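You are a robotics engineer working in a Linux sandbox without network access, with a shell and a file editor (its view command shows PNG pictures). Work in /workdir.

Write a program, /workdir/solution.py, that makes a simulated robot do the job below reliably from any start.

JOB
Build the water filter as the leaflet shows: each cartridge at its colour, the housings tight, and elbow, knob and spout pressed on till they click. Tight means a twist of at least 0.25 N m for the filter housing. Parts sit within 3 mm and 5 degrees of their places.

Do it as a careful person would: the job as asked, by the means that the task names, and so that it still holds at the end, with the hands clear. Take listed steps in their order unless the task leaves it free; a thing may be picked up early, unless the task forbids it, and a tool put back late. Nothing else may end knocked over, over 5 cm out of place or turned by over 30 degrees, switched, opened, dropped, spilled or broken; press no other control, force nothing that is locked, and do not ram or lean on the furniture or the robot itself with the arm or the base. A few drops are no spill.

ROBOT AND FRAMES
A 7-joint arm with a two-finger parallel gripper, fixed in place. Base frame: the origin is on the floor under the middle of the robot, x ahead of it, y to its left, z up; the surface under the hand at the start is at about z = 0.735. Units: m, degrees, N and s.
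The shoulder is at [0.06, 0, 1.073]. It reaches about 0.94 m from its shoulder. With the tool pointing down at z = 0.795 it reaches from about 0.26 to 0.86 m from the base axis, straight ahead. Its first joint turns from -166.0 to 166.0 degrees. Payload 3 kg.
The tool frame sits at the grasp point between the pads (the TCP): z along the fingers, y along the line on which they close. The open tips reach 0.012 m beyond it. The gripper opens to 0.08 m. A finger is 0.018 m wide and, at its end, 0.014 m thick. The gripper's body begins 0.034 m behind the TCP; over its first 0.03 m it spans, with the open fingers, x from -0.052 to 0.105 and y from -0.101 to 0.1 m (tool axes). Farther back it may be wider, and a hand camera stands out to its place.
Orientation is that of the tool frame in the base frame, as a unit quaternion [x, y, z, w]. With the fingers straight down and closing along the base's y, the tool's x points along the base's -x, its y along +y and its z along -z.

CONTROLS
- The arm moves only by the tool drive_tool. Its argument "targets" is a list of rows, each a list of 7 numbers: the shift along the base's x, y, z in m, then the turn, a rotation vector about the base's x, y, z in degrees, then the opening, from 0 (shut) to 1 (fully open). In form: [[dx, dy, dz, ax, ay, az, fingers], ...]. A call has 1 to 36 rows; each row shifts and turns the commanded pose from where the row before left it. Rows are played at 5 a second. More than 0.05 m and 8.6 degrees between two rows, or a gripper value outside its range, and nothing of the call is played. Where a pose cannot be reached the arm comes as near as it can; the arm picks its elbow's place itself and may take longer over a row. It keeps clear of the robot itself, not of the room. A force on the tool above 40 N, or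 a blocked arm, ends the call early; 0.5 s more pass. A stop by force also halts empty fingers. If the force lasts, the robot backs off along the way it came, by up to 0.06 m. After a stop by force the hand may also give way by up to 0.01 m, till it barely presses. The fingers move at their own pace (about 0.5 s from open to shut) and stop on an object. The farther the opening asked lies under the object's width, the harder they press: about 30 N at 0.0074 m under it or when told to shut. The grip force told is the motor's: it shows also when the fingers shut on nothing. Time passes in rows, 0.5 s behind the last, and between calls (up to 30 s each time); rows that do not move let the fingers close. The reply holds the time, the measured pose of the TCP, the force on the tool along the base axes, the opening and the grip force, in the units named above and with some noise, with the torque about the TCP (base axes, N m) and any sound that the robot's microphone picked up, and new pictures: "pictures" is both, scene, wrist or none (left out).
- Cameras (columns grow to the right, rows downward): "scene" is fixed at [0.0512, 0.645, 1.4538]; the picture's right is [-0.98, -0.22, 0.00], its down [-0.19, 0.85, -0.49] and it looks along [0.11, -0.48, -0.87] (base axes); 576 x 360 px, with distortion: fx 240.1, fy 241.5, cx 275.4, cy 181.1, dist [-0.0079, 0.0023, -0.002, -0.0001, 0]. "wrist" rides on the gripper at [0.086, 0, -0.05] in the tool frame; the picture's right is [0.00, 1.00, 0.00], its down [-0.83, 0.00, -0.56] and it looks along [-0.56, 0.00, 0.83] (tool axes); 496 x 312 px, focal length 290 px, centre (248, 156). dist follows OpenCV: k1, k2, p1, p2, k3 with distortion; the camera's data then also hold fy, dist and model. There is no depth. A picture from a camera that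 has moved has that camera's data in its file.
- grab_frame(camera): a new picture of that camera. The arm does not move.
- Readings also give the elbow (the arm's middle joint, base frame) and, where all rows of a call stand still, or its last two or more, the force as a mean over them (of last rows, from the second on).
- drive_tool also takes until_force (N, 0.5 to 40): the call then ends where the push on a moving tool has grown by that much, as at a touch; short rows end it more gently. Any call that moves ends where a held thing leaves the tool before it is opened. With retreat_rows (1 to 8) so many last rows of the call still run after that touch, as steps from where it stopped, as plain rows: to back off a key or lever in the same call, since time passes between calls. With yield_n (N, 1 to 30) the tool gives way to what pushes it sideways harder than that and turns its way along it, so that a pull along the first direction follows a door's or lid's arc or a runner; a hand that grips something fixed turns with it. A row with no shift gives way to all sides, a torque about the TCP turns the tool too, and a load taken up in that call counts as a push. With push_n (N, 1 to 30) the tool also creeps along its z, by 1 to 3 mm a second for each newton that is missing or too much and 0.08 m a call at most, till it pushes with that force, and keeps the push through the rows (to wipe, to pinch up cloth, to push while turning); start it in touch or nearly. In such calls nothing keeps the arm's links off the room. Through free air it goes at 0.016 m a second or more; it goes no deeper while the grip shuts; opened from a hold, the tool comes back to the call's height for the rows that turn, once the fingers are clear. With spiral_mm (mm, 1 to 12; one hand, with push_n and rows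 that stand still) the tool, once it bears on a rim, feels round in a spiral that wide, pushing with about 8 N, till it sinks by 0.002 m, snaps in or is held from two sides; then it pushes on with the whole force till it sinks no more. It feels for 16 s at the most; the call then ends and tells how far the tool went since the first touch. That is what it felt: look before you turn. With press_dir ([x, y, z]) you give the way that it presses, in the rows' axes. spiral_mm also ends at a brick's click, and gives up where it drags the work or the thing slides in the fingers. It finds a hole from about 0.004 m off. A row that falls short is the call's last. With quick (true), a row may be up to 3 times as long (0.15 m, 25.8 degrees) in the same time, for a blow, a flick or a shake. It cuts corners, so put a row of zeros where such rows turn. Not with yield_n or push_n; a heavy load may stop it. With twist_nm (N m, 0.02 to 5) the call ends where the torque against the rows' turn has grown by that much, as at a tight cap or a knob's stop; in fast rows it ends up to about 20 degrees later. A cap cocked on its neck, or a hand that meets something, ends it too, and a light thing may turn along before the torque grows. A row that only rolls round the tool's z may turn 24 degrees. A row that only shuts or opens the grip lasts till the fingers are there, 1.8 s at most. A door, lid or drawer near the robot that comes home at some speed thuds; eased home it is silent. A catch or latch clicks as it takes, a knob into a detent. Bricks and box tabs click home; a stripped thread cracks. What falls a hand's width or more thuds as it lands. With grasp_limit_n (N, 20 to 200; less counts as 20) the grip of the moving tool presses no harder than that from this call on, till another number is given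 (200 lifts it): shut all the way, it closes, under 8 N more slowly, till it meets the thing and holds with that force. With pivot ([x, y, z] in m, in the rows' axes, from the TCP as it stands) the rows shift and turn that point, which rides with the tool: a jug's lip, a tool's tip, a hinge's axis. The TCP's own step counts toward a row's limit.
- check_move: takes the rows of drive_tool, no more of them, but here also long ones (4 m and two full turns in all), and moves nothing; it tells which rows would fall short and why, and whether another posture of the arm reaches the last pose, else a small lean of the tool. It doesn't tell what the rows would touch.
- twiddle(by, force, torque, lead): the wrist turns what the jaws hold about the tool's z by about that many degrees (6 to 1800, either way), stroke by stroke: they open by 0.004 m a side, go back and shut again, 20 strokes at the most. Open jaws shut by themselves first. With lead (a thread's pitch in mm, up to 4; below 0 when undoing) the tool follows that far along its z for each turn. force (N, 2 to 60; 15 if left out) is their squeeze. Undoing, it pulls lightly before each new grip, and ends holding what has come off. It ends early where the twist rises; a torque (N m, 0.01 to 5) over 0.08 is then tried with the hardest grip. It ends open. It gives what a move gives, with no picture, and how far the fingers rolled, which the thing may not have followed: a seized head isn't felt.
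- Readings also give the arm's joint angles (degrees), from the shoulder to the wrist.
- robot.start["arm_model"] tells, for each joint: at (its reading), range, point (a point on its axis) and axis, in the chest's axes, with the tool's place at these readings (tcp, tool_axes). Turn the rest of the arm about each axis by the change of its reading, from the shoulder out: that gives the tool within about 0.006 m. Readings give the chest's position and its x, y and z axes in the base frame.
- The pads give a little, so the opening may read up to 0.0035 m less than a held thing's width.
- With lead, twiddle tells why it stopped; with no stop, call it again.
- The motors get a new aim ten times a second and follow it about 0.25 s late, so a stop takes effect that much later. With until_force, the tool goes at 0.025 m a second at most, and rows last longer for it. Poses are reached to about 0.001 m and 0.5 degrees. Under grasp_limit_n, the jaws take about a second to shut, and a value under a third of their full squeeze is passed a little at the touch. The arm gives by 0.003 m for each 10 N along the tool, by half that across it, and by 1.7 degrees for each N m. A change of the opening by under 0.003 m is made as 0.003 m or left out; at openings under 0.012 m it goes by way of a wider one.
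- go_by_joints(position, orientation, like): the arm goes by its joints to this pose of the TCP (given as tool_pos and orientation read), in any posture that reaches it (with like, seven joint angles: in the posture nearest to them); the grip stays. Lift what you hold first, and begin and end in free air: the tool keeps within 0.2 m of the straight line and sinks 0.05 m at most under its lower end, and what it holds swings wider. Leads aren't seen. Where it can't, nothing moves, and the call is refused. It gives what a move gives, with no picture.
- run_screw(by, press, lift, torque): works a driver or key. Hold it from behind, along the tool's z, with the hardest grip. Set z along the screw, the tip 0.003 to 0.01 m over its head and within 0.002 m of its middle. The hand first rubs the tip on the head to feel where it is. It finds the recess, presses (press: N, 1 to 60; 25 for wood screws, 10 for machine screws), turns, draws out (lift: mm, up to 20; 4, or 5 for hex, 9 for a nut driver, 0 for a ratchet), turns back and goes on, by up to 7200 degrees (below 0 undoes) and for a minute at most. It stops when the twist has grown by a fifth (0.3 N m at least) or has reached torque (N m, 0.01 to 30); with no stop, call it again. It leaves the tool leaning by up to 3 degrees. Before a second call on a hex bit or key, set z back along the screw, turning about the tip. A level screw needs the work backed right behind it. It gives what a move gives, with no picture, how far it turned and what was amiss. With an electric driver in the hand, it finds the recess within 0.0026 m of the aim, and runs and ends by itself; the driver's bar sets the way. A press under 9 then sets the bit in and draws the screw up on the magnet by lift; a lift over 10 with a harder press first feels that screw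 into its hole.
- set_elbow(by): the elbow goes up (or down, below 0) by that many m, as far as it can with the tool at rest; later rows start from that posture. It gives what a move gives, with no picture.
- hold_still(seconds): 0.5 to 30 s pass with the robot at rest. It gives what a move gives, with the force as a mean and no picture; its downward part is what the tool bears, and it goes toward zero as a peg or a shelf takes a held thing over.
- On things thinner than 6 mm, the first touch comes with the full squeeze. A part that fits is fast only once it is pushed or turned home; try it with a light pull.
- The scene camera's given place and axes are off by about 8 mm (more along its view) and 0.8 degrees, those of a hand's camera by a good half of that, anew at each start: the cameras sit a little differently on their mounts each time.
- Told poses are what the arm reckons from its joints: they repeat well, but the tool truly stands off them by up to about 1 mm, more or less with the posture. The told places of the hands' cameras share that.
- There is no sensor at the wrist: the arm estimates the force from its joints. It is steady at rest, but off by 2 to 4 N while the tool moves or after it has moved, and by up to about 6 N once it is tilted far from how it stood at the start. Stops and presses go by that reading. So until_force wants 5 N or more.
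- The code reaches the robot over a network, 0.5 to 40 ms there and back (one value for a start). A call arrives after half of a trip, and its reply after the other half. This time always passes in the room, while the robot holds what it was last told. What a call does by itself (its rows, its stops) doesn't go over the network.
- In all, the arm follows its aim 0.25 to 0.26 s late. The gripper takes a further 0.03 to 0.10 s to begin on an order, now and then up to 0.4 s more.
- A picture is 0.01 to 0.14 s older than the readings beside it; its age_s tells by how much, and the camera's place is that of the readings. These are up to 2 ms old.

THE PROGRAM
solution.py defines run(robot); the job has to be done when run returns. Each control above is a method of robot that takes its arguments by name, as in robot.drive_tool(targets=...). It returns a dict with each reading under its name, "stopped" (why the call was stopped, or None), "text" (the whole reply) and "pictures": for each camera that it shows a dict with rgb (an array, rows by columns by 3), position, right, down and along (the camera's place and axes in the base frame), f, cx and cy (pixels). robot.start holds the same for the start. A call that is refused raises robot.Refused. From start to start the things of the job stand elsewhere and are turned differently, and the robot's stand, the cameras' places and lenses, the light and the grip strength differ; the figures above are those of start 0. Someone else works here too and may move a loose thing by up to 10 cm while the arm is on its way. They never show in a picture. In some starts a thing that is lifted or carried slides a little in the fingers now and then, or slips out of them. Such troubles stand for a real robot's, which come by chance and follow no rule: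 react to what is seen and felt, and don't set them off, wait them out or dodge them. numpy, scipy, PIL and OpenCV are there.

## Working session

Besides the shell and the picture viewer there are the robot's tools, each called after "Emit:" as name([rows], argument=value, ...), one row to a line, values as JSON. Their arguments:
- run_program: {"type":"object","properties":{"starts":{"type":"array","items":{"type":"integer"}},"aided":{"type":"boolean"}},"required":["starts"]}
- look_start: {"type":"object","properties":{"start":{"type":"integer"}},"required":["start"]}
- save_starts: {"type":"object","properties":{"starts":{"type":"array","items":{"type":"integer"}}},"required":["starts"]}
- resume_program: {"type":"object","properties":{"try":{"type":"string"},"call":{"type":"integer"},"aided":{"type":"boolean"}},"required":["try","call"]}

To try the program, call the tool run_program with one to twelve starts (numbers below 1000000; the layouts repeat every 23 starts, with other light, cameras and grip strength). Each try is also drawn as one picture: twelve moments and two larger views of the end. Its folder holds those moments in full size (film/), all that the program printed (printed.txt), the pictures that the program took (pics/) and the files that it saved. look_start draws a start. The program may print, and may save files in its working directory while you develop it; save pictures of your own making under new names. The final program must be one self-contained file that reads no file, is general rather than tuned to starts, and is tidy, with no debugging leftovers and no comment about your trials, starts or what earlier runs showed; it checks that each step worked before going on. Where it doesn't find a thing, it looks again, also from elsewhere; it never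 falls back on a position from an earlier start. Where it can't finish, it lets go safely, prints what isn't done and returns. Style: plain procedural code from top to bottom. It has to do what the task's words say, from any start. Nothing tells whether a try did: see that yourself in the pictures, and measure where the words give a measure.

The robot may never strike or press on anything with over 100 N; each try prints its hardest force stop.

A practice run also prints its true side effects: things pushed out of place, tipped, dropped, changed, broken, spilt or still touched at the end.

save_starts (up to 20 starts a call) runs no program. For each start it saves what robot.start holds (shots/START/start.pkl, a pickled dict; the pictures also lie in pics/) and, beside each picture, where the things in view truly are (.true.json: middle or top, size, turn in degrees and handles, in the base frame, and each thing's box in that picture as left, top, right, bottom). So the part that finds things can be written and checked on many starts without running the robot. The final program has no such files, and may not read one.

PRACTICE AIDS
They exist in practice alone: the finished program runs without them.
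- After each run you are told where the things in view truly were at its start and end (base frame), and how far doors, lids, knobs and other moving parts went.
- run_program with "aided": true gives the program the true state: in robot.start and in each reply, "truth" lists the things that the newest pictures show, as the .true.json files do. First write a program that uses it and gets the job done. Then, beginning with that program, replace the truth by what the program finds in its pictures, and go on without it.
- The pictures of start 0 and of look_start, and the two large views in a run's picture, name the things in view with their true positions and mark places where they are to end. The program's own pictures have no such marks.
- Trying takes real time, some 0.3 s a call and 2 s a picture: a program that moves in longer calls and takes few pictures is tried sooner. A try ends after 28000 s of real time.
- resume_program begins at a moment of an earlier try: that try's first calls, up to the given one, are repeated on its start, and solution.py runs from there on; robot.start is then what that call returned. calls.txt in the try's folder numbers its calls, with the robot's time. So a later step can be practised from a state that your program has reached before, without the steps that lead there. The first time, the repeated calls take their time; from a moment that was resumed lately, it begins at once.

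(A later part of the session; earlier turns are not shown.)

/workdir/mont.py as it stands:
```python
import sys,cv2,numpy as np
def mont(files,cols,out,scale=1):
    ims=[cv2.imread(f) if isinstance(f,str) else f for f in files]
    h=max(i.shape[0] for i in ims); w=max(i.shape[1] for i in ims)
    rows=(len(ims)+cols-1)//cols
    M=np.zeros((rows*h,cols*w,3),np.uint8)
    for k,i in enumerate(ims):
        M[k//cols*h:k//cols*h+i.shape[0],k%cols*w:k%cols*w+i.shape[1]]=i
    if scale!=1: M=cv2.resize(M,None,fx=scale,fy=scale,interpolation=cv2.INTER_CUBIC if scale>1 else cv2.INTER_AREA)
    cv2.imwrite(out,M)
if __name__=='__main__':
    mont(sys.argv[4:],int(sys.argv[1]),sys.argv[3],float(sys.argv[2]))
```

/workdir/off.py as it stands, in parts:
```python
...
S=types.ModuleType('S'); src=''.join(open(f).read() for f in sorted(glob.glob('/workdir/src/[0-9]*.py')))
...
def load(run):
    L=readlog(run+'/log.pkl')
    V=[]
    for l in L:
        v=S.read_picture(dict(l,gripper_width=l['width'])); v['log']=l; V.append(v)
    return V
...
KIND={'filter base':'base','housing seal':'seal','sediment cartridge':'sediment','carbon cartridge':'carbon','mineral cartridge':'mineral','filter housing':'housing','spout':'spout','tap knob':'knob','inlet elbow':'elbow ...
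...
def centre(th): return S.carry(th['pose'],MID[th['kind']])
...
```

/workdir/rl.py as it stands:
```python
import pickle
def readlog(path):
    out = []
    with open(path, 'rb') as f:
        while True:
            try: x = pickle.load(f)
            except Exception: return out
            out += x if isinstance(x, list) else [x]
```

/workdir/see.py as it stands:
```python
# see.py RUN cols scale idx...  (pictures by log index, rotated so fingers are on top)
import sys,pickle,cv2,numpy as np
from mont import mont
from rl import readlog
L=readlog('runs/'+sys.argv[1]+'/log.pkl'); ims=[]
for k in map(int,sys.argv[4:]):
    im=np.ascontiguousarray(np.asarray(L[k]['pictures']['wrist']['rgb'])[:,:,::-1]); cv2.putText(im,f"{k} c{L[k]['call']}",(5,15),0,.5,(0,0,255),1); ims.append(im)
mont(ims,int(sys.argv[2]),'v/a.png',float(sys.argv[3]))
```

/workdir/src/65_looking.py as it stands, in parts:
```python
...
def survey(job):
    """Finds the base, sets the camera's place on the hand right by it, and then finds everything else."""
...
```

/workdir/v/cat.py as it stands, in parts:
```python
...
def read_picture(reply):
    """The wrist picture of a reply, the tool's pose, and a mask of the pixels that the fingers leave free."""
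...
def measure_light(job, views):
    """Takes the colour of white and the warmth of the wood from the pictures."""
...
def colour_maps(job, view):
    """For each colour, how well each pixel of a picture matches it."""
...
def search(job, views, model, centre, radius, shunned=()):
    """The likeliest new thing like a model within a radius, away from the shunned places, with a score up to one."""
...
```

Emit:
run_program(starts=[218], aided=true)

```text
start 218: the program ran to its end; ended at 2337 s after 1016 calls; force stops 0; side effects: none; picture: runs/052_start218/film.png
truly, at the start (base frame, m): filter base middle [0.701, 0.484, 0.783], turned -50.0 degrees; housing seal middle [0.479, 0.476, 0.762], turned -45.0 degrees; sediment cartridge middle [0.93, 0.151, 0.784], turned 44.0 degrees; housing seal middle [0.541, 0.414, 0.762], turned -45.0 degrees; carbon cartridge middle [0.716, 0.17, 0.796], turned -58.0 degrees; housing seal middle [0.603, 0.351, 0.762], turned -45.0 degrees; mineral cartridge middle [0.762, 0.034, 0.784], turned -75.0 degrees; filter housing middle [0.423, 0.774, 0.768], turned 135.0 degrees; filter housing middle [0.456, 0.581, 0.808], turned -45.0 degrees; filter housing middle [0.368, 0.629, 0.774], turned 135.0 degrees; spout middle [0.876, 0.273, 0.845], turned -85.0 degrees; tap knob middle [0.7, 0.247, 0.756], turned -45.0 degrees; inlet elbow middle [0.685, 0.32, 0.76], turned 141.0 degrees
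truly, at the end (base frame, m): filter base middle [0.701, 0.484, 0.783], turned -50.0 degrees; housing seal middle [0.702, 0.484, 0.784], turned -27.0 degrees; sediment cartridge middle [0.93, 0.151, 0.784], turned 44.0 degrees; carbon cartridge middle [0.716, 0.17, 0.796], turned -58.0 degrees; housing seal middle [0.644, 0.552, 0.79], turned -52.0 degrees; mineral cartridge middle [0.762, 0.034, 0.784], turned -75.0 degrees; filter housing middle [0.423, 0.774, 0.769], turned 135.0 degrees; filter housing middle [0.456, 0.581, 0.808], turned -45.0 degrees; filter housing middle [0.367, 0.629, 0.774], turned 135.0 degrees; spout middle [0.873, 0.28, 0.844], turned -95.0 degrees; tap knob middle [0.7, 0.248, 0.756], turned -45.0 degrees; inlet elbow middle [0.685, 0.32, 0.76], turned 141.0 degrees
2 not well seal 421 True; not well seal 750 True Not done: seal, seal, sediment, carbon, mineral, housing, housing, housing, elbow, knob, spout
cpu 219 calls 1016 pictures 462 t 2336.9 MB 410 forced {}
```

```bash
cd /workdir && cp final_v3.py solution.py; cut -c1-170 runs/052_start218/out.txt | head -120; python see.py 052_start218 3 0.9 0 1 2 3 4 5 6 7 8 9 10 11
```

```text
   likeliest sediment 60 [0.22, 0.23] at [929. 150. 785.] moved [-1.83 -1.56  0.67]
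   likeliest sediment 220 [0.23, 0.22] at [929. 151. 784.] moved [-2.16 -1.45  0.03]
   likeliest sediment 60 [0.2, 0.23] at [929. 151. 785.] moved [0.14 0.22 0.63]
   likeliest sediment 450 [0.15] at [956. 139. 754.] moved [ 27.54 -11.36 -29.72]
   likeliest sediment 60 [0.27, 0.06] at [929. 151. 785.] moved [-27.24  12.07  30.55]
   likeliest spout 60 [0.06, 0.01, 0.02] at [917. 314. 880.] moved [-102.74   21.04   35.58]
   likeliest stand 130 [0.06, 0.03] at [913. 277. 764.] moved [-121.31  -15.27    0.  ]
   likeliest spout 220 [0.04, 0.0, 0.03] at [1012.  489.  747.] moved [ -8.25 195.88 -97.89]
   likeliest spout 60 [0.08, 0.02, 0.05] at [1104.  351.  855.] moved [  92.22 -137.72  108.14]
   likeliest stand 130 [0.08, 0.04] at [922. 228. 764.] moved [-111.45  -64.94   -0.  ]
   likeliest spout 450 [0.09, 0.02] at [526. 405. 764.] moved [-486.    -84.26   17.17]
   likeliest spout 60 [0.06, 0.05, 0.0] at [576. 404. 758.] moved [50.12 -0.67 -5.39]
   likeliest stand 130 [0.08, 0.06] at [958. 360. 764.] moved [-75.61  67.11  -0.  ]
   likeliest spout 700 [0.1, 0.01] at [567. 371. 751.] moved [ 40.86 -33.57 -12.6 ]
   likeliest spout 60 [0.06, 0.03, 0.0] at [525. 404. 758.] moved [-41.4   32.49   7.11]
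   likeliest seal 60 [0.28, 0.45] at [541. 414. 762.] moved [ 0.59 -0.16  0.58]
[147 p72] ('seal', -90.0, 0) at [541. 414. 762.] up1.00 err [-0.46 -0.   -0.18] yaw 43.7 tilt 0/0 w8 cost 1.9 tilt 5 h 13 yaw -180 stop [636. 545. 807.] up 1.00
   still_there 0.85 0.21 [-0.06  0.14  0.  ]
   gripped 5.2 40.5
   lower 19.7 [-0.03 -0.25] [-0.2, -0.1, 0.9] 
   measure_grip [0.57 0.61] gain 0.03 [-0.58  0.45  0.04] [ 0.05 -0.73  0.  ] ERR [-0.3  0.4 -0.7] tilt 1/0
   base_seen 0.58 [ 0.25  0.34 -0.27] [-0.   -0.    0.34]
   lower 7.9 [ 0.11 -0.14] [-0.8, 0.5, 1.1] 
   lower -8.8 [ 0.41 -0.44] [-2.0, 0.3, 1.6] stopped in row 11: the force on the tool changed by as much as was asked; the commanded pose now lies on the row's line, as f
   likeliest seal 60 [0.1, 0.05] at [636. 550. 787.] moved [ -0.81   5.28 -14.35]
   likeliest rest 130 [0.66, 0.82] at [541. 413. 764.] moved [ 0.95 -0.73  0.  ]
   likeliest seal 220 [0.15, 0.01] at [602. 352. 755.] moved [ -34.26 -192.17  -46.14]
   likeliest seal 60 [0.2, 0.06] at [603. 352. 762.] moved [ 0.67 -0.56  6.65]
   likeliest rest 130 [0.73, 0.88] at [541. 413. 764.] moved [0.06 0.12 0.  ]
   likeliest seal 450 [0.0] at [455. 581. 750.] moved [-147.47  229.01   -5.19]
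   likeliest seal 60 [0.05, 0.0] at [447. 581. 768.] moved [-7.88 -0.22 18.01]
   likeliest rest 130 [0.73, 0.88] at [541. 413. 764.] moved [0.07 0.08 0.  ]
   likeliest seal 700 [0.08] at [403.  71. 760.] moved [ -51.7  -510.04   10.11]
   likeliest seal 60 [0.03, 0.02] at [346.  67. 738.] moved [-57.62  -3.84 -21.99]
   likeliest seal 60 [0.16, 0.3] at [603. 351. 762.] moved [-0.05 -0.31  0.08]
[246 p115] ('seal', -90.0, 0) at [603. 351. 762.] up1.00 err [-0.9   0.28 -0.11] yaw 43.1 tilt 0/0 w8 cost 2.4 tilt 0 h 11 yaw -180 stop [639. 544. 807.] up 1.00
   still_there 0.75 0.05 [0.1  0.15 0.  ]
   likeliest base 60 [0.24, 0.46] at [700. 484. 767.] moved [ 0.25 -0.36 -0.  ]
   likeliest seal 60 [0.05, 0.27] at [603. 351. 762.] moved [ 0.01 -0.04 -0.02]
   likeliest rest 130 [0.76, 0.91] at [541. 414. 764.] moved [ 0.04 -0.18  0.  ]
   likeliest seal 220 [0.14, 0.0] at [478. 475. 762.] moved [-125.38  123.76    0.06]
   likeliest seal 60 [0.09, 0.25] at [479. 475. 762.] moved [ 1.07  0.32 -0.02]
   likeliest rest 130 [0.74, 0.89] at [541. 413. 764.] moved [ 0.32 -0.32  0.  ]
   likeliest seal 450 [0.05] at [637. 546. 787.] moved [159.45  71.07  25.34]
   likeliest seal 60 [0.11, 0.04] at [633. 551. 801.] moved [-4.06  4.81 13.62]
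   likeliest rest 130 [0.72, 0.87] at [541. 413. 764.] moved [ 0.03 -0.03  0.  ]
   likeliest seal 700 [0.07] at [401.  69. 759.] moved [-235.77 -477.08  -28.42]
   likeliest seal 60 [0.02, 0.02] at [347.  62. 738.] moved [-54.    -7.34 -20.98]
   likeliest seal 60 [0.05, 0.31] at [603. 351. 762.] moved [0.02 0.16 0.03]
[338 p159] ('seal', -90.0, 0) at [603. 351. 762.] up1.00 err [-0.86  0.39 -0.1 ] yaw 43.1 tilt 0/0 w8 cost 2.4 tilt -0 h 11 yaw -180 stop [639. 543. 807.] up 1.00
   still_there 0.75 0.08 [ 0.13 -0.08  0.  ]
   gripped 5.6 41.2
   lower 19.3 [ 0.19 -0.3 ] [-2.8, 1.4, 0.7] 
   measure_grip [0.32 0.66] gain 0.49 [-1.23  0.64  5.12] [-1.08 -0.18  0.  ] ERR [ 0.3  1.1 -1.5] tilt 1/0
   base_seen 0.5 [ 0.28 -0.58 -0.18] [-0.   -0.    0.33]
   lower 7.8 [0.05 0.17] [-0.4, -0.3, 0.8] 
   lower -4.6 [-0.07  0.86] [-0.4, -0.1, 0.4] stopped in row 9: the force on the tool changed by as much as was asked; the commanded pose now lies on the row's line, as f
   likeliest seal 60 [0.25, 0.05] at [634. 541. 800.] moved [-5.22 -2.85 -6.05]
   likeliest rest 130 [0.71, 0.86] at [539. 415. 764.] moved [-1.09  1.68  0.  ]
   likeliest seal 220 [0.32, 0.14] at [634. 542. 799.] moved [-4.7  -2.24 -6.45]
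   likeliest seal 60 [0.19, 0.28] at [634. 541. 800.] moved [-0.33 -1.01  0.59]
[373 p171] ('seal', -90.0, 0) at [634. 541. 800.] up0.94 err [-0.25 -0.26  0.71] yaw 166.0 tilt 19/15 w55 cost 1.3 tilt 10 h 8 yaw 0 direct
   still_there 0.44 0.15 [-0.17  0.24 -0.  ]
   likeliest base 60 [0.22, 0.38] at [700. 483. 767.] moved [ 0.12 -0.12 -0.  ]
   likeliest seal 60 [0.17, 0.25] at [633. 541. 800.] moved [-0.3   0.33 -0.03]
   likeliest rest 130 [0.72, 0.88] at [539. 416. 764.] moved [-0.05  1.23  0.  ]
   likeliest seal 220 [0.23, 0.31] at [634. 542. 799.] moved [ 0.46  1.23 -0.68]
   likeliest seal 60 [0.25, 0.29] at [634. 541. 800.] moved [-0.64 -0.86  0.92]
[401 p184] ('seal', -90.0, 0) at [634. 541. 800.] up0.94 err [-0.43  0.1   0.95] yaw 166.1 tilt 20/15 w55 cost 1.1 tilt 15 h 8 yaw 0 direct
   still_there 0.38 0.15 [-0.09 -0.1  -0.  ]
   gripped 55.9 39.4
   measure_grip [0.43 0.65] gain 0.14 [0.08 0.19 0.77] [-1.86  5.1  -0.06] ERR [-0.9  0.4  0.1] tilt 5/5
   base_seen 0.82 [0.72 0.6  0.01] [-0.    0.   -0.04]
   lower 13.5 [0.18 0.02] [-1.4, 1.0, 0.7] 
   measure_grip [0.56 0.56] gain 0.02 [ 0.21 -0.12  0.18] [0.36 0.72 0.  ] ERR [-0.1  0.5  0.6] tilt 1/1
   lower 8.9 [0.33 0.06] [-1.7, 0.8, 0.4] stopped in row 6: the force on the tool changed by as much as was asked; the commanded pose now lies on the row's line, as far a
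   base_seen 0.7 [ 0.25  0.41 -0.36] [-0.   -0.   -0.08]
   inspect [0.61 0.61 0.38 0.46 0.37 0.37 0.4  0.43 0.42 0.5  0.5 ] 0.25 [-1.1   0.09 -5.26] [ 0.7  -1.04 -0.02]
!! not well seal 421 True
   likeliest base 60 [0.22, 0.4] at [700. 484. 767.] moved [-0.08  0.01 -0.  ]
   likeliest seal 60 [0.19, 0.17] at [642. 550. 792.] moved [ 0.01 -3.2  10.89]
   likeliest rest 130 [0.68, 0.82] at [539. 416. 764.] moved [0.08 1.21 0.  ]
   likeliest seal 220 [0.22, 0.17] at [638. 555. 795.] moved [-3.95  1.89 13.34]
   likeliest seal 60 [0.22, 0.07] at [642. 550. 794.] moved [ 3.81 -4.7  -0.53]
   likeliest rest 130 [0.76, 0.91] at [539. 416. 764.] moved [-0.11  0.21  0.  ]
   likeliest seal 450 [0.34] at [637. 554. 796.] moved [-0.92 -0.73  1.48]
   likeliest seal 60 [0.16, 0.42] at [637. 554. 797.] moved [ 0.02 -0.03  1.04]
[473 p215] ('seal', -90.0, 0) at [637. 554. 797.] up0.94 err [-0.19  0.13 -0.65] yaw -50.5 tilt 19/20 w55 cost 1.6 tilt -10 h 8 yaw 0 direct
   still_there 0.64 0.28 [-0.16  0.22 -0.  ]
   gripped 56.0 38.2
   measure_grip [0.77 0.78] gain 0.05 [ 0.75 -0.12 -0.61] [ 0.02 -0.79  0.  ] ERR [-0.2  0.9 -0.4] tilt 1/1
   base_seen 0.83 [ 0.64  0.54 -0.01] [-0.   -0.    0.11]
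   lower 13.9 [0.49 0.92] [0.2, 2.0, 0.9] 
   measure_grip [0.71 0.72] gain 0.05 [ 0.5   0.02 -0.29] [ 0.2  0.2 -0. ] ERR [-0.1  0.9  0.2] tilt 0/0
   lower 8.0 [0.97 0.18] [-0.2, 1.4, 2.3] stopped in row 7: the force on the tool changed by as much as was asked; the commanded pose now lies on the row's line, as far a
   base_seen 0.67 [ 0.13  0.27 -0.37] [-0.   -0.   -0.01]
   inspect [0.85 0.82 0.8  0.61 0.73 0.63 0.7  0.55 0.64 0.65 0.66] 0.27 [0.27 0.21 0.77] [-1.12  0.6  -0.  ]
   likeliest seal 60 [0.01, 0.01] at [602. 362. 762.] moved [-0.01  9.4   0.72]
   likeliest rest 130 [0.74, 0.91] at [539. 416. 764.] moved [0.64 0.99 0.  ]
   likeliest seal 220 [0.04, 0.02] at [714. 169. 776.] moved [ 111.71 -183.44   14.33]
   likeliest seal 60 [0.03, 0.03] at [716. 170. 774.] moved [ 2.64  1.04 -2.1 ]
   likeliest rest 130 [0.76, 0.91] at [539. 416. 764.] moved [ 0.23 -0.53  0.  ]
   likeliest seal 450 [0.16] at [477. 478. 762.] moved [-236.85  308.75  -13.82]
   likeliest seal 60 [0.19, 0.27] at [477. 477. 762.] moved [-0.11 -0.23  0.15]
[539 p243] ('seal', 0.0, 0) at [477. 477. 762.] up1.00 err [-1.13  0.32 -0.01] yaw 46.7 tilt 0/0 w8 cost 2.8 tilt 0 h 11 yaw -180 stop [696. 475. 807.] up 1.00
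   still_there: not in view
   gripped 5.5 41.0
   lower 20.0 [-0.33  0.07] [-0.4, 0.6, 1.7] 
   measure_grip [0.73 0.7 ] gain 0.02 [-0.03  0.15 -0.54] [0.18 0.5  0.  ] ERR [-0.7  0.2 -0.2] tilt 1/0
   base_seen 0.78 [ 0.04  0.03 -0.01] [-0.    0.   -0.05]
   lower 8.7 [0.38 0.42] [-1.4, 0.4, 0.4] 
   lower -6.4 [0.3  0.28] [-1.7, -0.5, 1.5] stopped in row 11: the force on the tool changed by as much as was asked; the commanded pose now lies on the row's line, as fa
   likeliest seal 60 [0.16, 0.05] at [701. 476. 798.] moved [ 4.57  0.57 -5.98]
   likeliest rest 130 [0.79, 0.94] at [536. 418. 764.] moved [-3.56  3.67  0.  ]
   likeliest seal 220 [0.06, 0.01] at [695. 481. 799.] moved [-0.71  6.03 -4.56]
   likeliest seal 60 [0.13, 0.03] at [702. 472. 800.] moved [ 6.35 -8.77  1.34]
   likeliest rest 130 [0.77, 0.92] at [536. 419. 764.] moved [0.02 0.16 0.  ]
   likeliest seal 450 [0.0] at [457. 581. 750.] moved [-238.71  100.12  -49.1 ]
   likeliest seal 60 [0.06, 0.0] at [453. 579. 768.] moved [-3.77 -2.27 17.97]
   likeliest rest 130 [0.74, 0.88] at [536. 419. 764.] moved [-0.03  0.09  0.  ]
```

View /workdir/v/a.png

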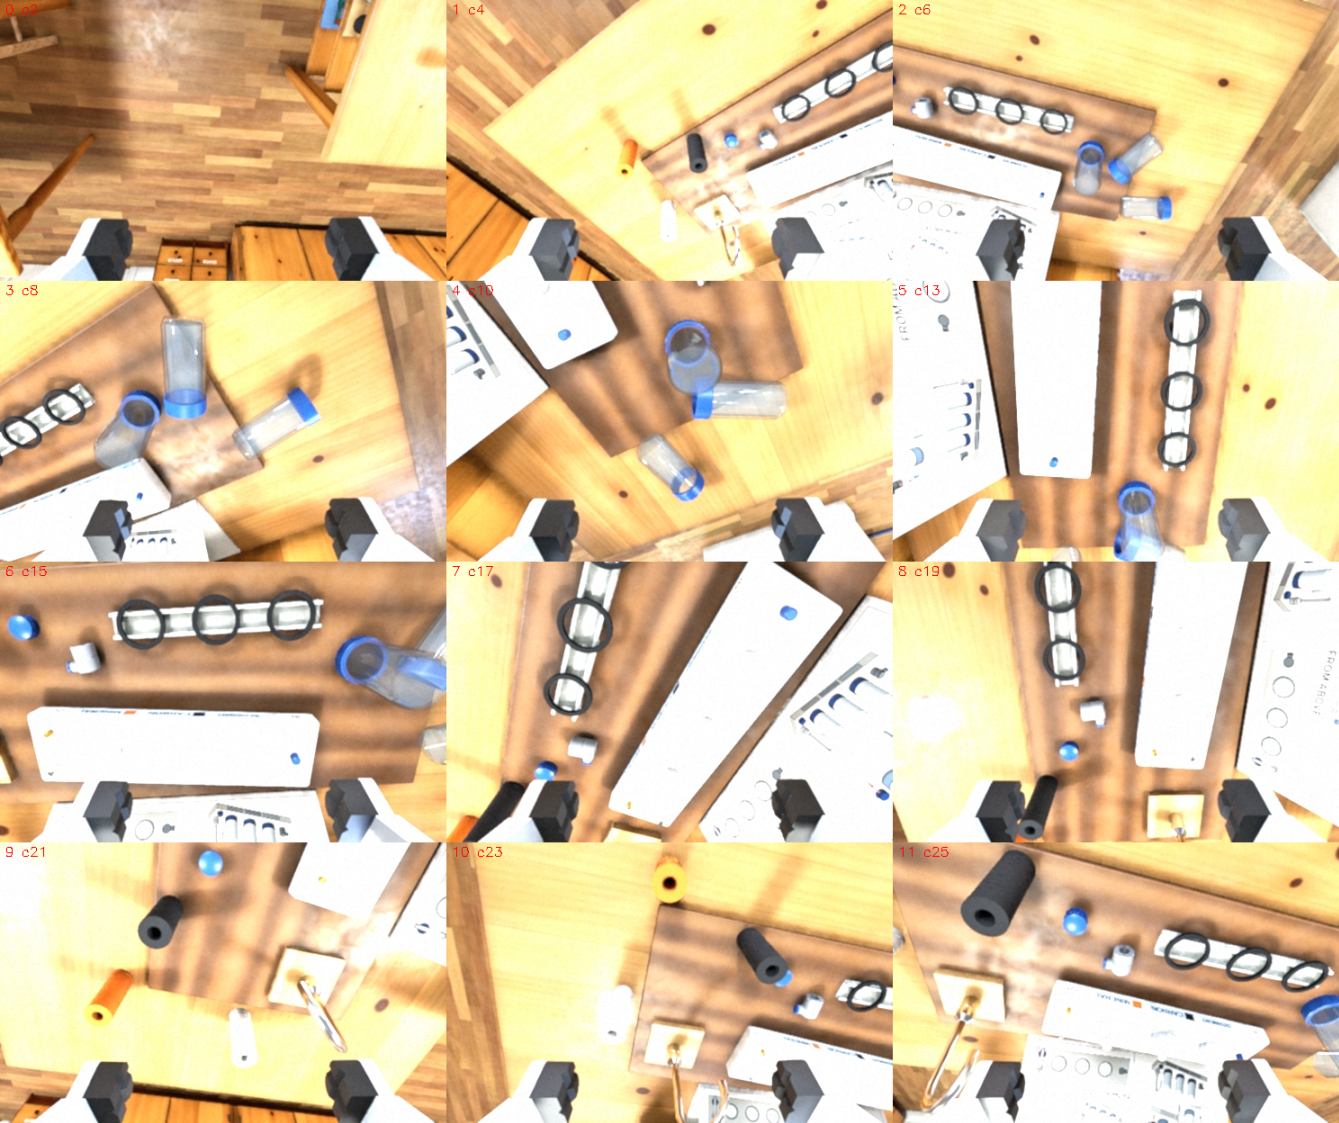

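```bash
cd /workdir && cat t14.py rl.py | head -40; cat > t50.py <<'EOF'
import glob,re,cv2,numpy as np,os,pickle
from rl import readlog
seen={}
for r in sorted(glob.glob('runs/0*')):
    s=int(r.split('start')[1].split('_')[0]) if re.search(r'start(\d+)$',r) else None
    if s is None or r[5:8]<'028': continue
    fs=sorted(glob.glob(r+'/pics/*_wrist.png'),key=lambda f:int(re.findall(r'(\d+)_wrist',f)[0]))
    if len(fs)<14: continue
    ks=[int(re.findall(r'(\d+)_wrist',f)[0]) for f in fs[:3]]
    if ks[1]>6: continue
    ims=np.array([cv2.imread(f)[:,:,::-1] for f in fs[4:13]])/255
    fing=np.median(ims,0)
    px=ims[:,:230].reshape(-1,3)
    seen[s]=(r,np.median(px.mean(1)),np.percentile(px.mean(1),10),(px.max(1)>.98).mean(),(px.min(1)>.96).mean(),np.median(fing[250:290,105:135].mean(2)),os.path.exists(r+'/log.pkl'))
A=sorted(seen.values(),key=lambda a:a[3])
print(len(A))
for a in A[:8]+A[len(A)//2-2:len(A)//2+2]+A[-22:]: print(a[0],np.round(a[1:6],2),a[6])
EOF
python t50.py; df -h /workdir | tail -1
```

```text
from off import *
import sys
def jobat(run,call):
    run='/workdir/runs/'+run
    job=pickle.load(open(f'{run}/job{call}.pkl','rb'))
    for t in job['things']:
        old=t['shape']; t.setdefault('doubts',[]); t['shape']=S.SHAPES[t['kind']]+[dict({'rounding':0},**p) for p in old[len(S.SHAPES[t['kind']]):]]
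    L=[]
    with open(job.get('source',run)+'/log.pkl','rb') as f:
        for _ in range(12): L.append(pickle.load(f))
    job['survey']=[S.read_picture(dict(l,gripper_width=l['width'])) for l in L]
    return job
def tell(plan):
    if not plan: return 'NONE'
    g=S.inverse(plan['pose'])@plan['tool']
    return 'ROUGH '*plan['rough']+f"w{plan['width']:.0f} cost {plan['cost']:.1f} rel {S.angle_between(g[:3,2],-S.UP):.0f} at {g[:3,3].round()} pick tilt {S.angle_between(plan['tool'][:3,2],-S.UP):.0f} "+('direct' if plan['direct'] else f"stop {plan['goal'][:3,3].round()} lean {S.angle_between(plan['goal'][:3,2],S.UP):.0f}")
TASK={k:(k,x,y) for st in S.STEPS for k,x,y in st}
if __name__=='__main__':
    job=jobat('034_start20',1050); part=S.first_of(job,'knob')
    for t in job['things']: print(t['kind'],S.middle_of(t).round(),t['pose'][2,2].round(2))
    print(S.heading(job['base']['pose'][:3,0]))
    solids=S.in_the_way(job,part); g=S.grips_for('knob'); seat=job['base']['pose']@S.seat_of(TASK['knob'])
    pick=S.efforts(S.alike_poses('knob',part['pose'])[:,None]@g['pose'],g['width'],solids,40)
    place=S.efforts(S.alike_poses('knob',seat)[:,None]@g['pose'][g['final']],g['width'][g['final']],solids,20)
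    print(pick.min(0)[g['final']]); print(place.min(0))
    tools=(S.alike_poses('knob',seat)[:,None]@g['pose'][g['final']]).reshape(-1,4,4)
    print('strain ok',(S.strain(tools)<.95).sum(),len(tools))
    for th in job['things']:
        if th is not part:
            c=np.min([S.clearance(S.raised(tools,d),S.obstacles(dict(job,things=[th])),S.BODY_POINTS) for d in (0,35,75)],0)
            print(th['kind'],((c>3.5)&(S.strain(tools)<.95)).sum())
import pickle
def readlog(path):
    out = []
    with open(path, 'rb') as f:
        while True:
            try: x = pickle.load(f)
            except Exception: return out
            out += x if isinstance(x, list) else [x]
119
runs/034_start0 [0.42 0.19 0.   0.   0.13] True
runs/035_start25 [0.43 0.22 0.   0.   0.17] True
runs/035_start28 [0.45 0.22 0.   0.   0.15] True
runs/046_start125 [0.42 0.2  0.   0.   0.12] True
runs/046_start129 [0.44 0.21 0.   0.   0.46] True
runs/050_start203 [0.41 0.19 0.   0.   0.12] False
runs/050_start210 [0.5  0.27 0.   0.   0.14] False
runs/034_start6 [0.4  0.2  0.   0.   0.11] True
runs/035_start37 [0.45 0.22 0.   0.   0.14] True
runs/046_start135 [0.53 0.27 0.   0.   0.21] True
runs/046_start134 [0.48 0.23 0.   0.   0.19] True
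runs/034_start14 [0.52 0.27 0.   0.   0.54] True
runs/039_start66 [0.55 0.29 0.02 0.   0.21] True
runs/038_start53 [0.53 0.29 0.02 0.02 0.48] True
runs/035_start24 [0.52 0.26 0.02 0.01 0.2 ] True
runs/040_start110 [0.5  0.24 0.03 0.02 0.16] False
runs/039_start60 [0.55 0.28 0.03 0.03 0.17] True
runs/046_start132 [0.51 0.26 0.03 0.02 0.16] True
runs/041_start119 [0.45 0.22 0.03 0.   0.35] True
runs/038_start52 [0.52 0.26 0.03 0.03 0.17] True
runs/050_start202 [0.57 0.27 0.04 0.04 0.15] False
runs/038_start48 [0.54 0.29 0.04 0.02 0.15] True
runs/039_start67 [0.47 0.24 0.05 0.01 0.18] True
runs/038_start58 [0.51 0.26 0.05 0.   0.15] True
runs/041_start112 [0.57 0.27 0.06 0.05 0.24] True
runs/032_start13 [0.58 0.29 0.06 0.03 0.19] True
runs/040_start108 [0.5  0.25 0.06 0.01 0.2 ] False
runs/041_start116 [0.57 0.29 0.07 0.05 0.16] True
runs/040_start103 [0.5  0.25 0.07 0.06 0.28] False
runs/046_start126 [0.48 0.24 0.11 0.02 0.21] True
runs/046_start124 [0.61 0.32 0.11 0.09 0.17] True
runs/039_start64 [0.6  0.29 0.23 0.13 0.22] True
runs/040_start106 [0.65 0.34 0.24 0.13 0.33] False
runs/052_start218 [0.82 0.47 0.57 0.21 0.32] True
/dev/vda        252G   23G   59G  28% /
```

```bash
cd /workdir && python see.py 052_start218 4 0.7 12 13 14 68 69 70 71 72 73 74 75 76 77 78 113 114 115 116 117 160 && cat src/80_handling.py
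```

```text
# ---------------------------------------------------------------------------- handling parts

TOUCH = 7.0
PEEK = 10.0


def opening_for(job, part, tool, width):
    """The widest opening around a part that the things next to it leave room for."""
    solids, plays = in_the_way(job, part), (22, 16, 11, 7)
    rooms = [clearance(tool[None], solids, finger_points(width + play))[0] for play in plays]
    return width + next(play for play, room in zip(plays, rooms) if room >= min(rooms[-1] - 0.5, 7))


def standoff(job, part, tool):
    """How far the tool has to be raised for the fingers to pass well over a part."""
    return max(heights_of(part)[1] - carry(tool, finger_points(job['opening']))[:, 2].min(), 0) + 18


def in_view(job, views, thing):
    """Whether pictures would show enough of a thing's outline to tell that it is there."""
    return sum(len(visible_outline(thing, obstacles(job, thing), view, camera_of(job, view))[0]) for view in views) > 19


def still_there(job, part):
    """Checks in a new picture, if the part is in view, that it hasn't been moved since it was last found."""
    view, others, seen = take_picture(job), dict(job, things=things_but(job, part)), dict(part)
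    if not in_view(job, [view], part):
        print('   still_there: not in view')  # DEBUG
        return True
    edges = fit(others, [view], [seen], [0.7, 0.7, 0.01, 0.01, 0.01, 0.01], (7, 5, 3, 2))[0]
    print('   still_there', round(edges, 2), round(rate(others, [view], seen), 2), middle_of(seen) - middle_of(part))  # DEBUG
    plain = edges > (0.4 if part['kind'] == 'spout' else 0.55) and rate(others, [view], seen) > 0.08
    confirmed = any(np.linalg.norm(middle_of(part) - place) < 4 for place in part['doubts'])
    part['doubts'] = [middle_of(part)]
    return confirmed or plain and np.linalg.norm(middle_of(seen) - middle_of(part)) < 3.5


def let_go(job):
    """Opens the fingers and draws the hand up from the part; from under the spout's bend it first backs out."""
    part, dropped = job['held'], lost_hold(job)
    job['held'] = None
    if dropped:
        print('!! dropped', part['kind'], SPY.n)  # DEBUG
        print('Slipped out of the fingers:', part['kind'])
        place = middle_of(part)
        part['pose'] = shift(*place[:2], ground_height(job, place[None])[0])
    set_opening(job, opening_for(job, part, job['aim'], job['width']))
    if not dropped and on_peg(part['kind'], part['pose']) and angle_between(job['aim'][:3, 2], -UP) > 42:
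        move_straight(job, job['aim'] @ shift(z=-45), pace=8)
    move_straight(job, raised(job['aim'], standoff(job, part, job['aim'])), pace=12)


def threaded(job):
    """Whether the hand grips across a seal that has stayed round, as it does round a post."""
    return job['held']['kind'] == 'seal' and job['reply']['gripper_width'] > 0.045


def take_hold(job, plan):
    """Grips a part as planned; tells whether it is then between the fingers."""
    part, tool, width = plan['part'], plan['tool'], plan['width']
    set_opening(job, opening_for(job, part, tool, width))
    above = raised(tool, standoff(job, part, tool))
    if travel(job, above) and not still_there(job, part):
        return False
    part['misses'].append(tool)
    if separation(tool_pose(job), above) > 5:
        print('!! pick_up: not reached', part['kind'], SPY.n)  # DEBUG
        return False
    move_straight(job, tool, pace=4, until_force=TOUCH)
    short = carry(inverse(tool_pose(job)), tool[:3, 3])
    if np.linalg.norm(short) > 3.2:
        print('!! pick_up: touched early', part['kind'], SPY.n, short, job['reply']['contact_force'])  # DEBUG
        move_straight(job, above, pace=12)
        return False
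    set_opening(job, width + 1)
    reached = shut(job)
    print('   gripped', round(reached, 1), job['reply']['gripper_force'])  # DEBUG
    job.update(held=part, grip=shift(short[0], 0, short[2]) @ inverse(tool) @ plan['pose'],
               width=width, gripped=max(reached, WALL))
    yielding = plan['rough'] or part['kind'] == 'seal' and width > WALL and reached < 29
    if not (width / 5 if yielding else max(width - 5, width / 2)) < reached < width + 4:
        print('!! pick_up: bad grip', part['kind'], SPY.n, reached)  # DEBUG
        let_go(job)
    return bool(job['held'])


def pick_up(job, plan):
    """Grips a part as planned and lifts it; tells whether it is then held."""
    if not take_hold(job, plan):
        return False
    lift = (plan['pose'][:3, 2] if on_peg(plan['part']['kind'], plan['pose']) else UP) * (8 if threaded(job) else 32)
    if move_straight(job, shift(*lift) @ job['aim'], 8, until_force=9) or lost_hold(job):
        print('!! pick_up: not lifted', plan['part']['kind'], SPY.n, job['reply']['stopped'])  # DEBUG
        if not lost_hold(job):
            move_straight(job, plan['tool'], pace=4, until_force=TOUCH)
        let_go(job)
        return False
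    plan['part'].update(misses=[], fast=False)
    return True


def swivel(job, plan):
    """Turns the spout on its peg as planned and lets go of it; tells whether it was gripped."""
    if not take_hold(job, plan):
        return False
    drive(job, steps_along(plan['path'], 4), until_force=9)
    print('   swivelled', job['reply']['stopped'], job['reply']['contact_force'])  # DEBUG
    let_go(job)
    return True


def clear_nozzle(job, seat):
    """Turns the spout on its stand, if its nozzle is where the hand has to go to reach a seat."""
    spout = first_of(job, 'spout')
    for _ in range(3):
        near = nozzle_room(spout['pose'], seat) < HAND_ROOM and locate(job, spout)
        plan = plan_swivel(job, spout, partial(crowding, seat)) if near and on_peg('spout', spout['pose']) else None
        if plan is None:
            break
        print('   swivel', SPY.n, nozzle_room(spout['pose'], seat).round(), _err(spout))  # DEBUG
        if swivel(job, plan):
            locate(job, spout)
            print('   swivel done', SPY.n, nozzle_room(spout['pose'], seat).round(), _err(spout))  # DEBUG
    spout['misses'] = []


def push_free(job, part):
    """Pushes a part that can't be gripped where it is to a place with more room; tells whether there is such a push."""
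    push = plan_push(job, part)
    if push is None:
        return False
    start, end = push
    print('!! push', part['kind'], SPY.n, start[:3, 3], end[:3, 3])  # DEBUG
    part['misses'].append(start)
    set_opening(job, 0)
    if travel(job, raised(start, standoff(job, part, start))):
        if not move_straight(job, start, pace=4, until_force=TOUCH):
            move_straight(job, end, pace=4, until_force=TOUCH)
            part['pose'] = shift(*(job['aim'] - start)[:3, 3]) @ part['pose']
        rise(job, 60)
    set_opening(job, 80)
    return True


def hanging_pose(job, views, spout):
    """The pose of a spout that hangs by its bend: it may have rolled sideways, or slid down, which its foot shows."""
    view, rolls = views[-1], np.arange(-12, 12.1, 0.25)
    grasp = carry(inverse(spout['pose']), view['tool'][:3, 3])
    poses = spout['pose'] @ shift(*grasp) @ turn(y=rolls) @ shift(*-grasp)
    pose = poses[np.argmax(edge_merit(job, views, spout)(poses) - 0.003 * np.abs(rolls))]
    trial = dict(spout, pose=pose)
    fit(job, views, [trial], [0.3, 0.15, 8, 0.2, 0.2, 0.2], (4, 3, 2, 1.5, 1.5), [view['tool']])
    sunk, foot = (pose - trial['pose'])[2, 3], project(view, camera_of(job, view), pose[:3, 3])
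    return shift(z=-sunk) @ pose if 5 < sunk < LENGTHS['spout'] + 10 - grasp[2] and sample(view['free'], foot) else pose


def measure_grip(job, views):
    """Takes from pictures how the held part really sits between the fingers; it may have slid or swung."""
    part, tool = job['held'], views[-1]['tool']
    views, supple = [dict(view, tool=tool) for view in views], part['kind'] == 'seal'
    part['pose'] = before = tool @ job['grip']
    edges = edge_merit(job, views, part)

    def merit(poses):
        colours = likeness(job, views, [view['free'] for view in views], part, poses, 2)
        sunk = np.maximum(before[2, 3] - poses[:, 2, 3], 0)
        change = np.minimum((0.004 if supple else 0.012) * separation(shift(z=sunk) @ poses, before), 0.25)
        return edges(poses) + 0.5 * colours - 0.003 * sunk - change
    sink, swing = grid(np.arange(0, 25, 1.5), np.arange(-60, 61, 3))
    poses = shift(z=-sink) @ tool @ turn(y=swing) @ job['grip']
    slid = dict(part, pose=poses[np.argmax(merit(poses))])
    polish(slid, merit, [2.5, 0.2, 2.5, 2 * supple, 5 if supple else 2, 0], tool, 300)
    gain = np.diff(merit(np.array([before, slid['pose']])))[0]
    if on_peg(part['kind'], before) and tool[2, 2] < -0.5:
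        part['pose'] = hanging_pose(job, views, part)
    leeway = [1.5, 0.3, 1.5, 2, 4, 0.1] if supple else [0.4, 0.15, 0.6, 0.2, 0.4, 0.2]
    found = [fit(job, views, [option], leeway, (2.5, 2, 1.5), [tool])[0] for option in (part, slid)]
    if gain > (0.3 if part['kind'] in SNAPPING else 0.06) and found[1] > found[0]:
        part['pose'] = slid['pose']
    print('   measure_grip', np.round(found, 2), 'gain', round(gain, 2), *step_between(inverse(tool) @ before, inverse(tool) @ part['pose']), _held_err(job, views))  # DEBUG
    job['grip'] = inverse(tool) @ part['pose']


def tool_for(job, pose, height=0.0):
    """The tool pose that holds the part at a height over a pose."""
    return shift(z=height) @ pose @ inverse(job['grip'])


def lower(job, goal, height, force=TOUCH, pace=2.0):
    """Lowers the held part towards a height over a pose till it touches; tells the height that it got to."""
    move_straight(job, tool_for(job, goal, height), pace=pace, until_force=force)
    print('   lower', round(job['held']['pose'][2, 3] - goal[2, 3], 1), job['held']['pose'][:2, 3] - goal[:2, 3], job['reply']['contact_force'], (job['reply']['stopped'] or '')[:150])  # DEBUG
    return job['held']['pose'][2, 3] - goal[2, 3]


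def sink_and_look(job, goal, height):
    """Lowers the held part to a height over a pose; gives two pictures of it, before different backgrounds."""
    views, touched = [], False
    for level in (height + PEEK, height):
        if not touched and job['held']['pose'][2, 3] - goal[2, 3] > level + 2:
            touched = lower(job, goal, level, pace=5) > level + 3
        views.append(take_picture(job))
    return views


def reachable(job, tool):
    """Whether the hand, as it grips now, can take up a pose."""
    points = np.vstack([BODY_POINTS, finger_points(job['width'])])
    return strain(tool) < 1.1 and clearance(tool[None], obstacles(job), points)[0] > -1
```

View /workdir/v/a.png

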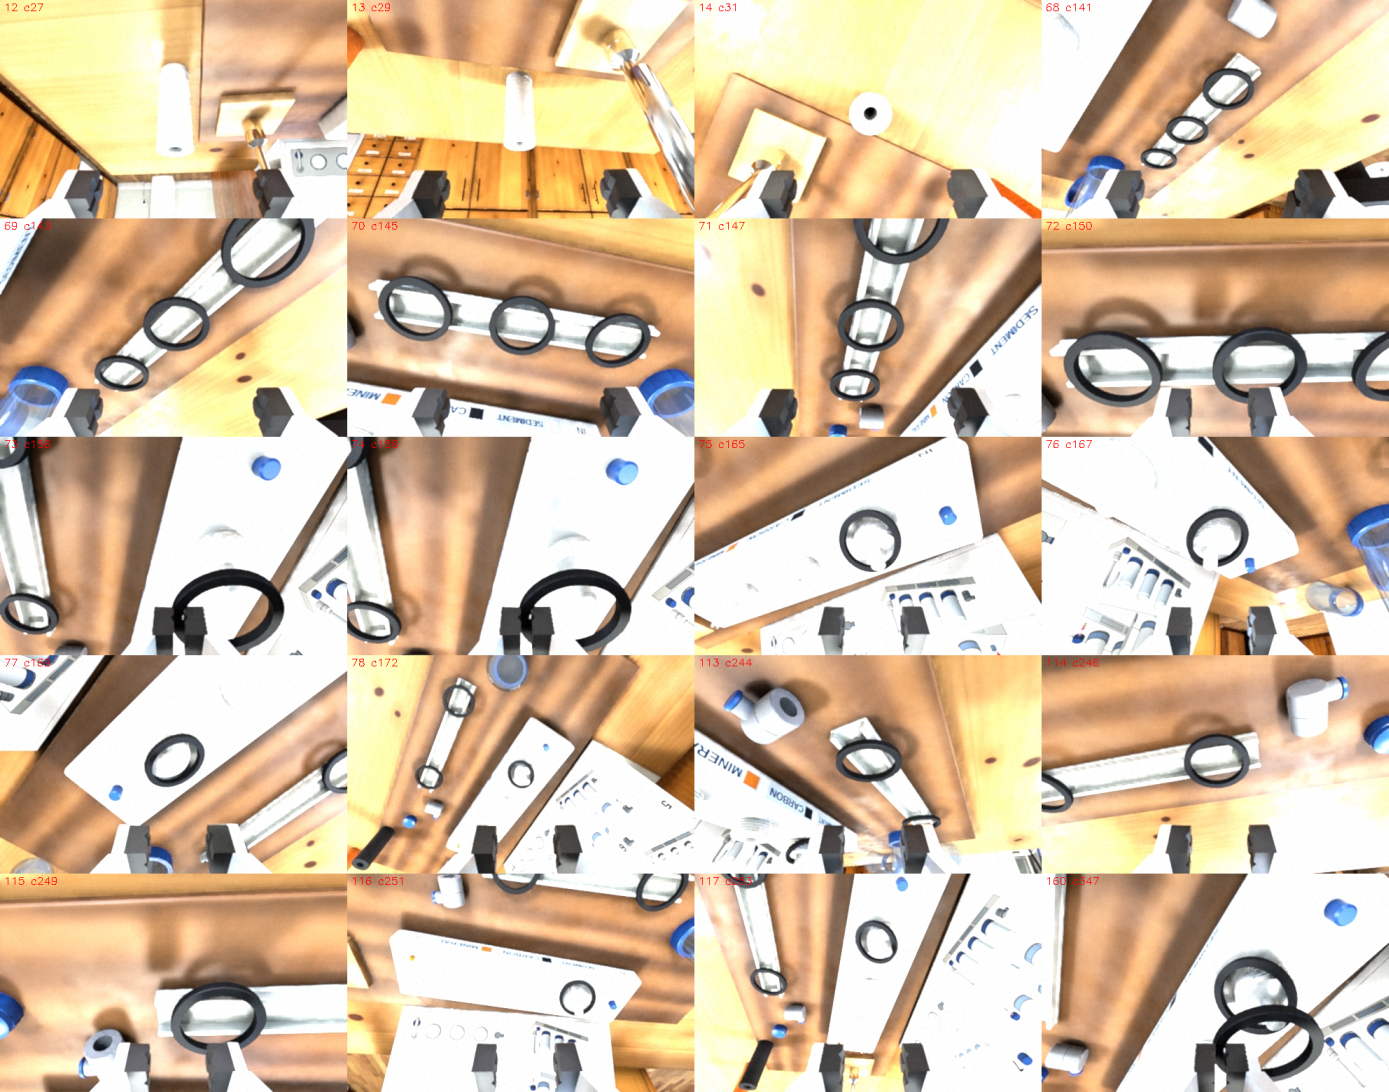

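```bash
cd /workdir && cat > t51.py <<'EOF'
# offline survey on logged views; optional extra gain
from off import *
import sys
from multiprocessing import Pool
def first(run,n=12):
    L=[]
    with open(run+'/log.pkl','rb') as f:
        for _ in range(n): L.append(pickle.load(f))
    return L
def do_survey(run,gain=1.0):
    L=first(run); V=[S.read_picture(dict(l,gripper_width=l['width'])) for l in L]
    for v in V: v['rgb']=np.clip(v['rgb']*np.float32(gain),0,1)
    it=iter(V+V); S.look_from_above=lambda *a:[next(it)]; S.locate=lambda *a:None
    job=dict(mount=S.CAMERA_MOUNT,things=[],held=None)
    ok=S.survey(job); T=[t for l in L for t in l['truth'] if t['name'] in KIND]
    return job,V,T,ok
def one(a):
    run,gain=a
    job,V,T,ok=do_survey(run,gain); out=[]
    if not ok: return run,gain,None
    for th in job['things']:
        if th['kind']=='leaflet': continue
        c=[np.array(t['centre'])*1000 for t in T if KIND[t['name']]==th['kind']]
        out.append((th['kind'],th['score'],min([np.linalg.norm((centre(th)-x)[:2]) for x in c],default=np.nan)))
    return run,gain,out
def show(r):
    run,gain,out=r
    print(run[5:],gain,'FAILED' if out is None else ' '.join(f"{k[:3]}{s*100:.0f}"+(f"(!{e:.0f})" if e>(15 if k=='board' else 6) else '') for k,s,e in out),flush=True)
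if __name__=='__main__':
    jobs=[('runs/'+a.split(':')[0],float((a+':1').split(':')[1])) for a in sys.argv[1:]]
    with Pool(2) as p:
        for r in p.imap(one,jobs): show(r)
EOF
export OMP_NUM_THREADS=1; time python t51.py 052_start218 039_start64 046_start124 046_start125 046_start125:1.9 046_start134:1.7 046_start135:1.6 046_start124:1.4
```

```text
052_start218 1.0 bas0 boa33 sta5(!123) res58 sea35 sea33 sea30 hou41 hou42 hou41 car29 min32 sed13 kno37 elb34 spo1(!120)
039_start64 1.0 bas0 boa41 sta53 res52 sea79 sea77 sea76 hou48 hou46 hou46 car46 min25 sed44 kno49 elb54 spo28
046_start124 1.0 bas0 boa29 sta41 res55 sea71 sea73 sea75 hou44 hou39 hou33 car50 min46 sed52 kno47 elb42 spo35
046_start125 1.0 bas0 boa39 sta46 res52 sea70 sea67 sea73 hou44 hou40 hou47 car59 min51 sed52 kno48 elb52 spo37
046_start125 1.9 bas0 boa46 sta9 res59 sea76 sea69 sea65 hou45 hou42 hou44 car44 min41 sed43 kno43 elb52 spo32
046_start134 1.7 bas0 boa43 sta16(!13) res56 sea72 sea72 sea63 hou47 hou43 hou42 car47 min39 sed23 kno42 elb45 spo19(!9)
046_start135 1.6 bas0 boa30 sta31 res63 sea65 sea64 sea58 hou43 hou40 hou39 car23 min18(!777) sed31 kno40 elb57 spo30
046_start124 1.4 bas0 boa26 sta12(!156) res58 sea55 sea51 sea53 hou45 hou37 hou31 car10 min13(!839) sed44 kno39 elb41 spo2(!139)
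real	1m58.916s
user	3m33.370s
sys	0m0.857s
```

```bash
cd /workdir && cat > t52.py <<'EOF'
from t51 import *
def maps(run,gain,idx,cols):
    L=first(run); V=[S.read_picture(dict(l,gripper_width=l['width'])) for l in L]
    for v in V: v['rgb']=np.clip(v['rgb']*np.float32(gain),0,1)
    job={}; S.measure_light(job,V); print(run,job); ims=[]
    for k in idx:
        ims.append((V[k]['rgb'][:,:,::-1]*255).astype(np.uint8))
        for c in cols: ims.append(cv2.cvtColor((S.colour_maps(job,V[k])[c].astype(np.float32)*255).astype(np.uint8),cv2.COLOR_GRAY2BGR))
    return ims
if __name__=='__main__':
    cols=sys.argv[1].split(','); ims=[]
    for a in sys.argv[2:]:
        r,g,idx=a.split(':'); ims+=maps('runs/'+r,float(g),map(int,idx.split(',')),cols)
    mont(ims,len(cols)+1,'v/a.png',min(.6,2.9/(len(cols)+1)))
EOF
python t52.py pine,white,orange,black 052_start218:1:8,9,10,11 046_start124:1.4:9,10 046_start124:1:10
```

```text
runs/052_start218 {'balance': array([1., 1., 1.], dtype=float32), 'warmth': np.float32(0.5382608)}
runs/046_start124 {'balance': array([1., 1., 1.], dtype=float32), 'warmth': np.float32(0.57977355)}
runs/046_start124 {'balance': array([1., 1., 1.], dtype=float32), 'warmth': np.float32(0.62334865)}
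```

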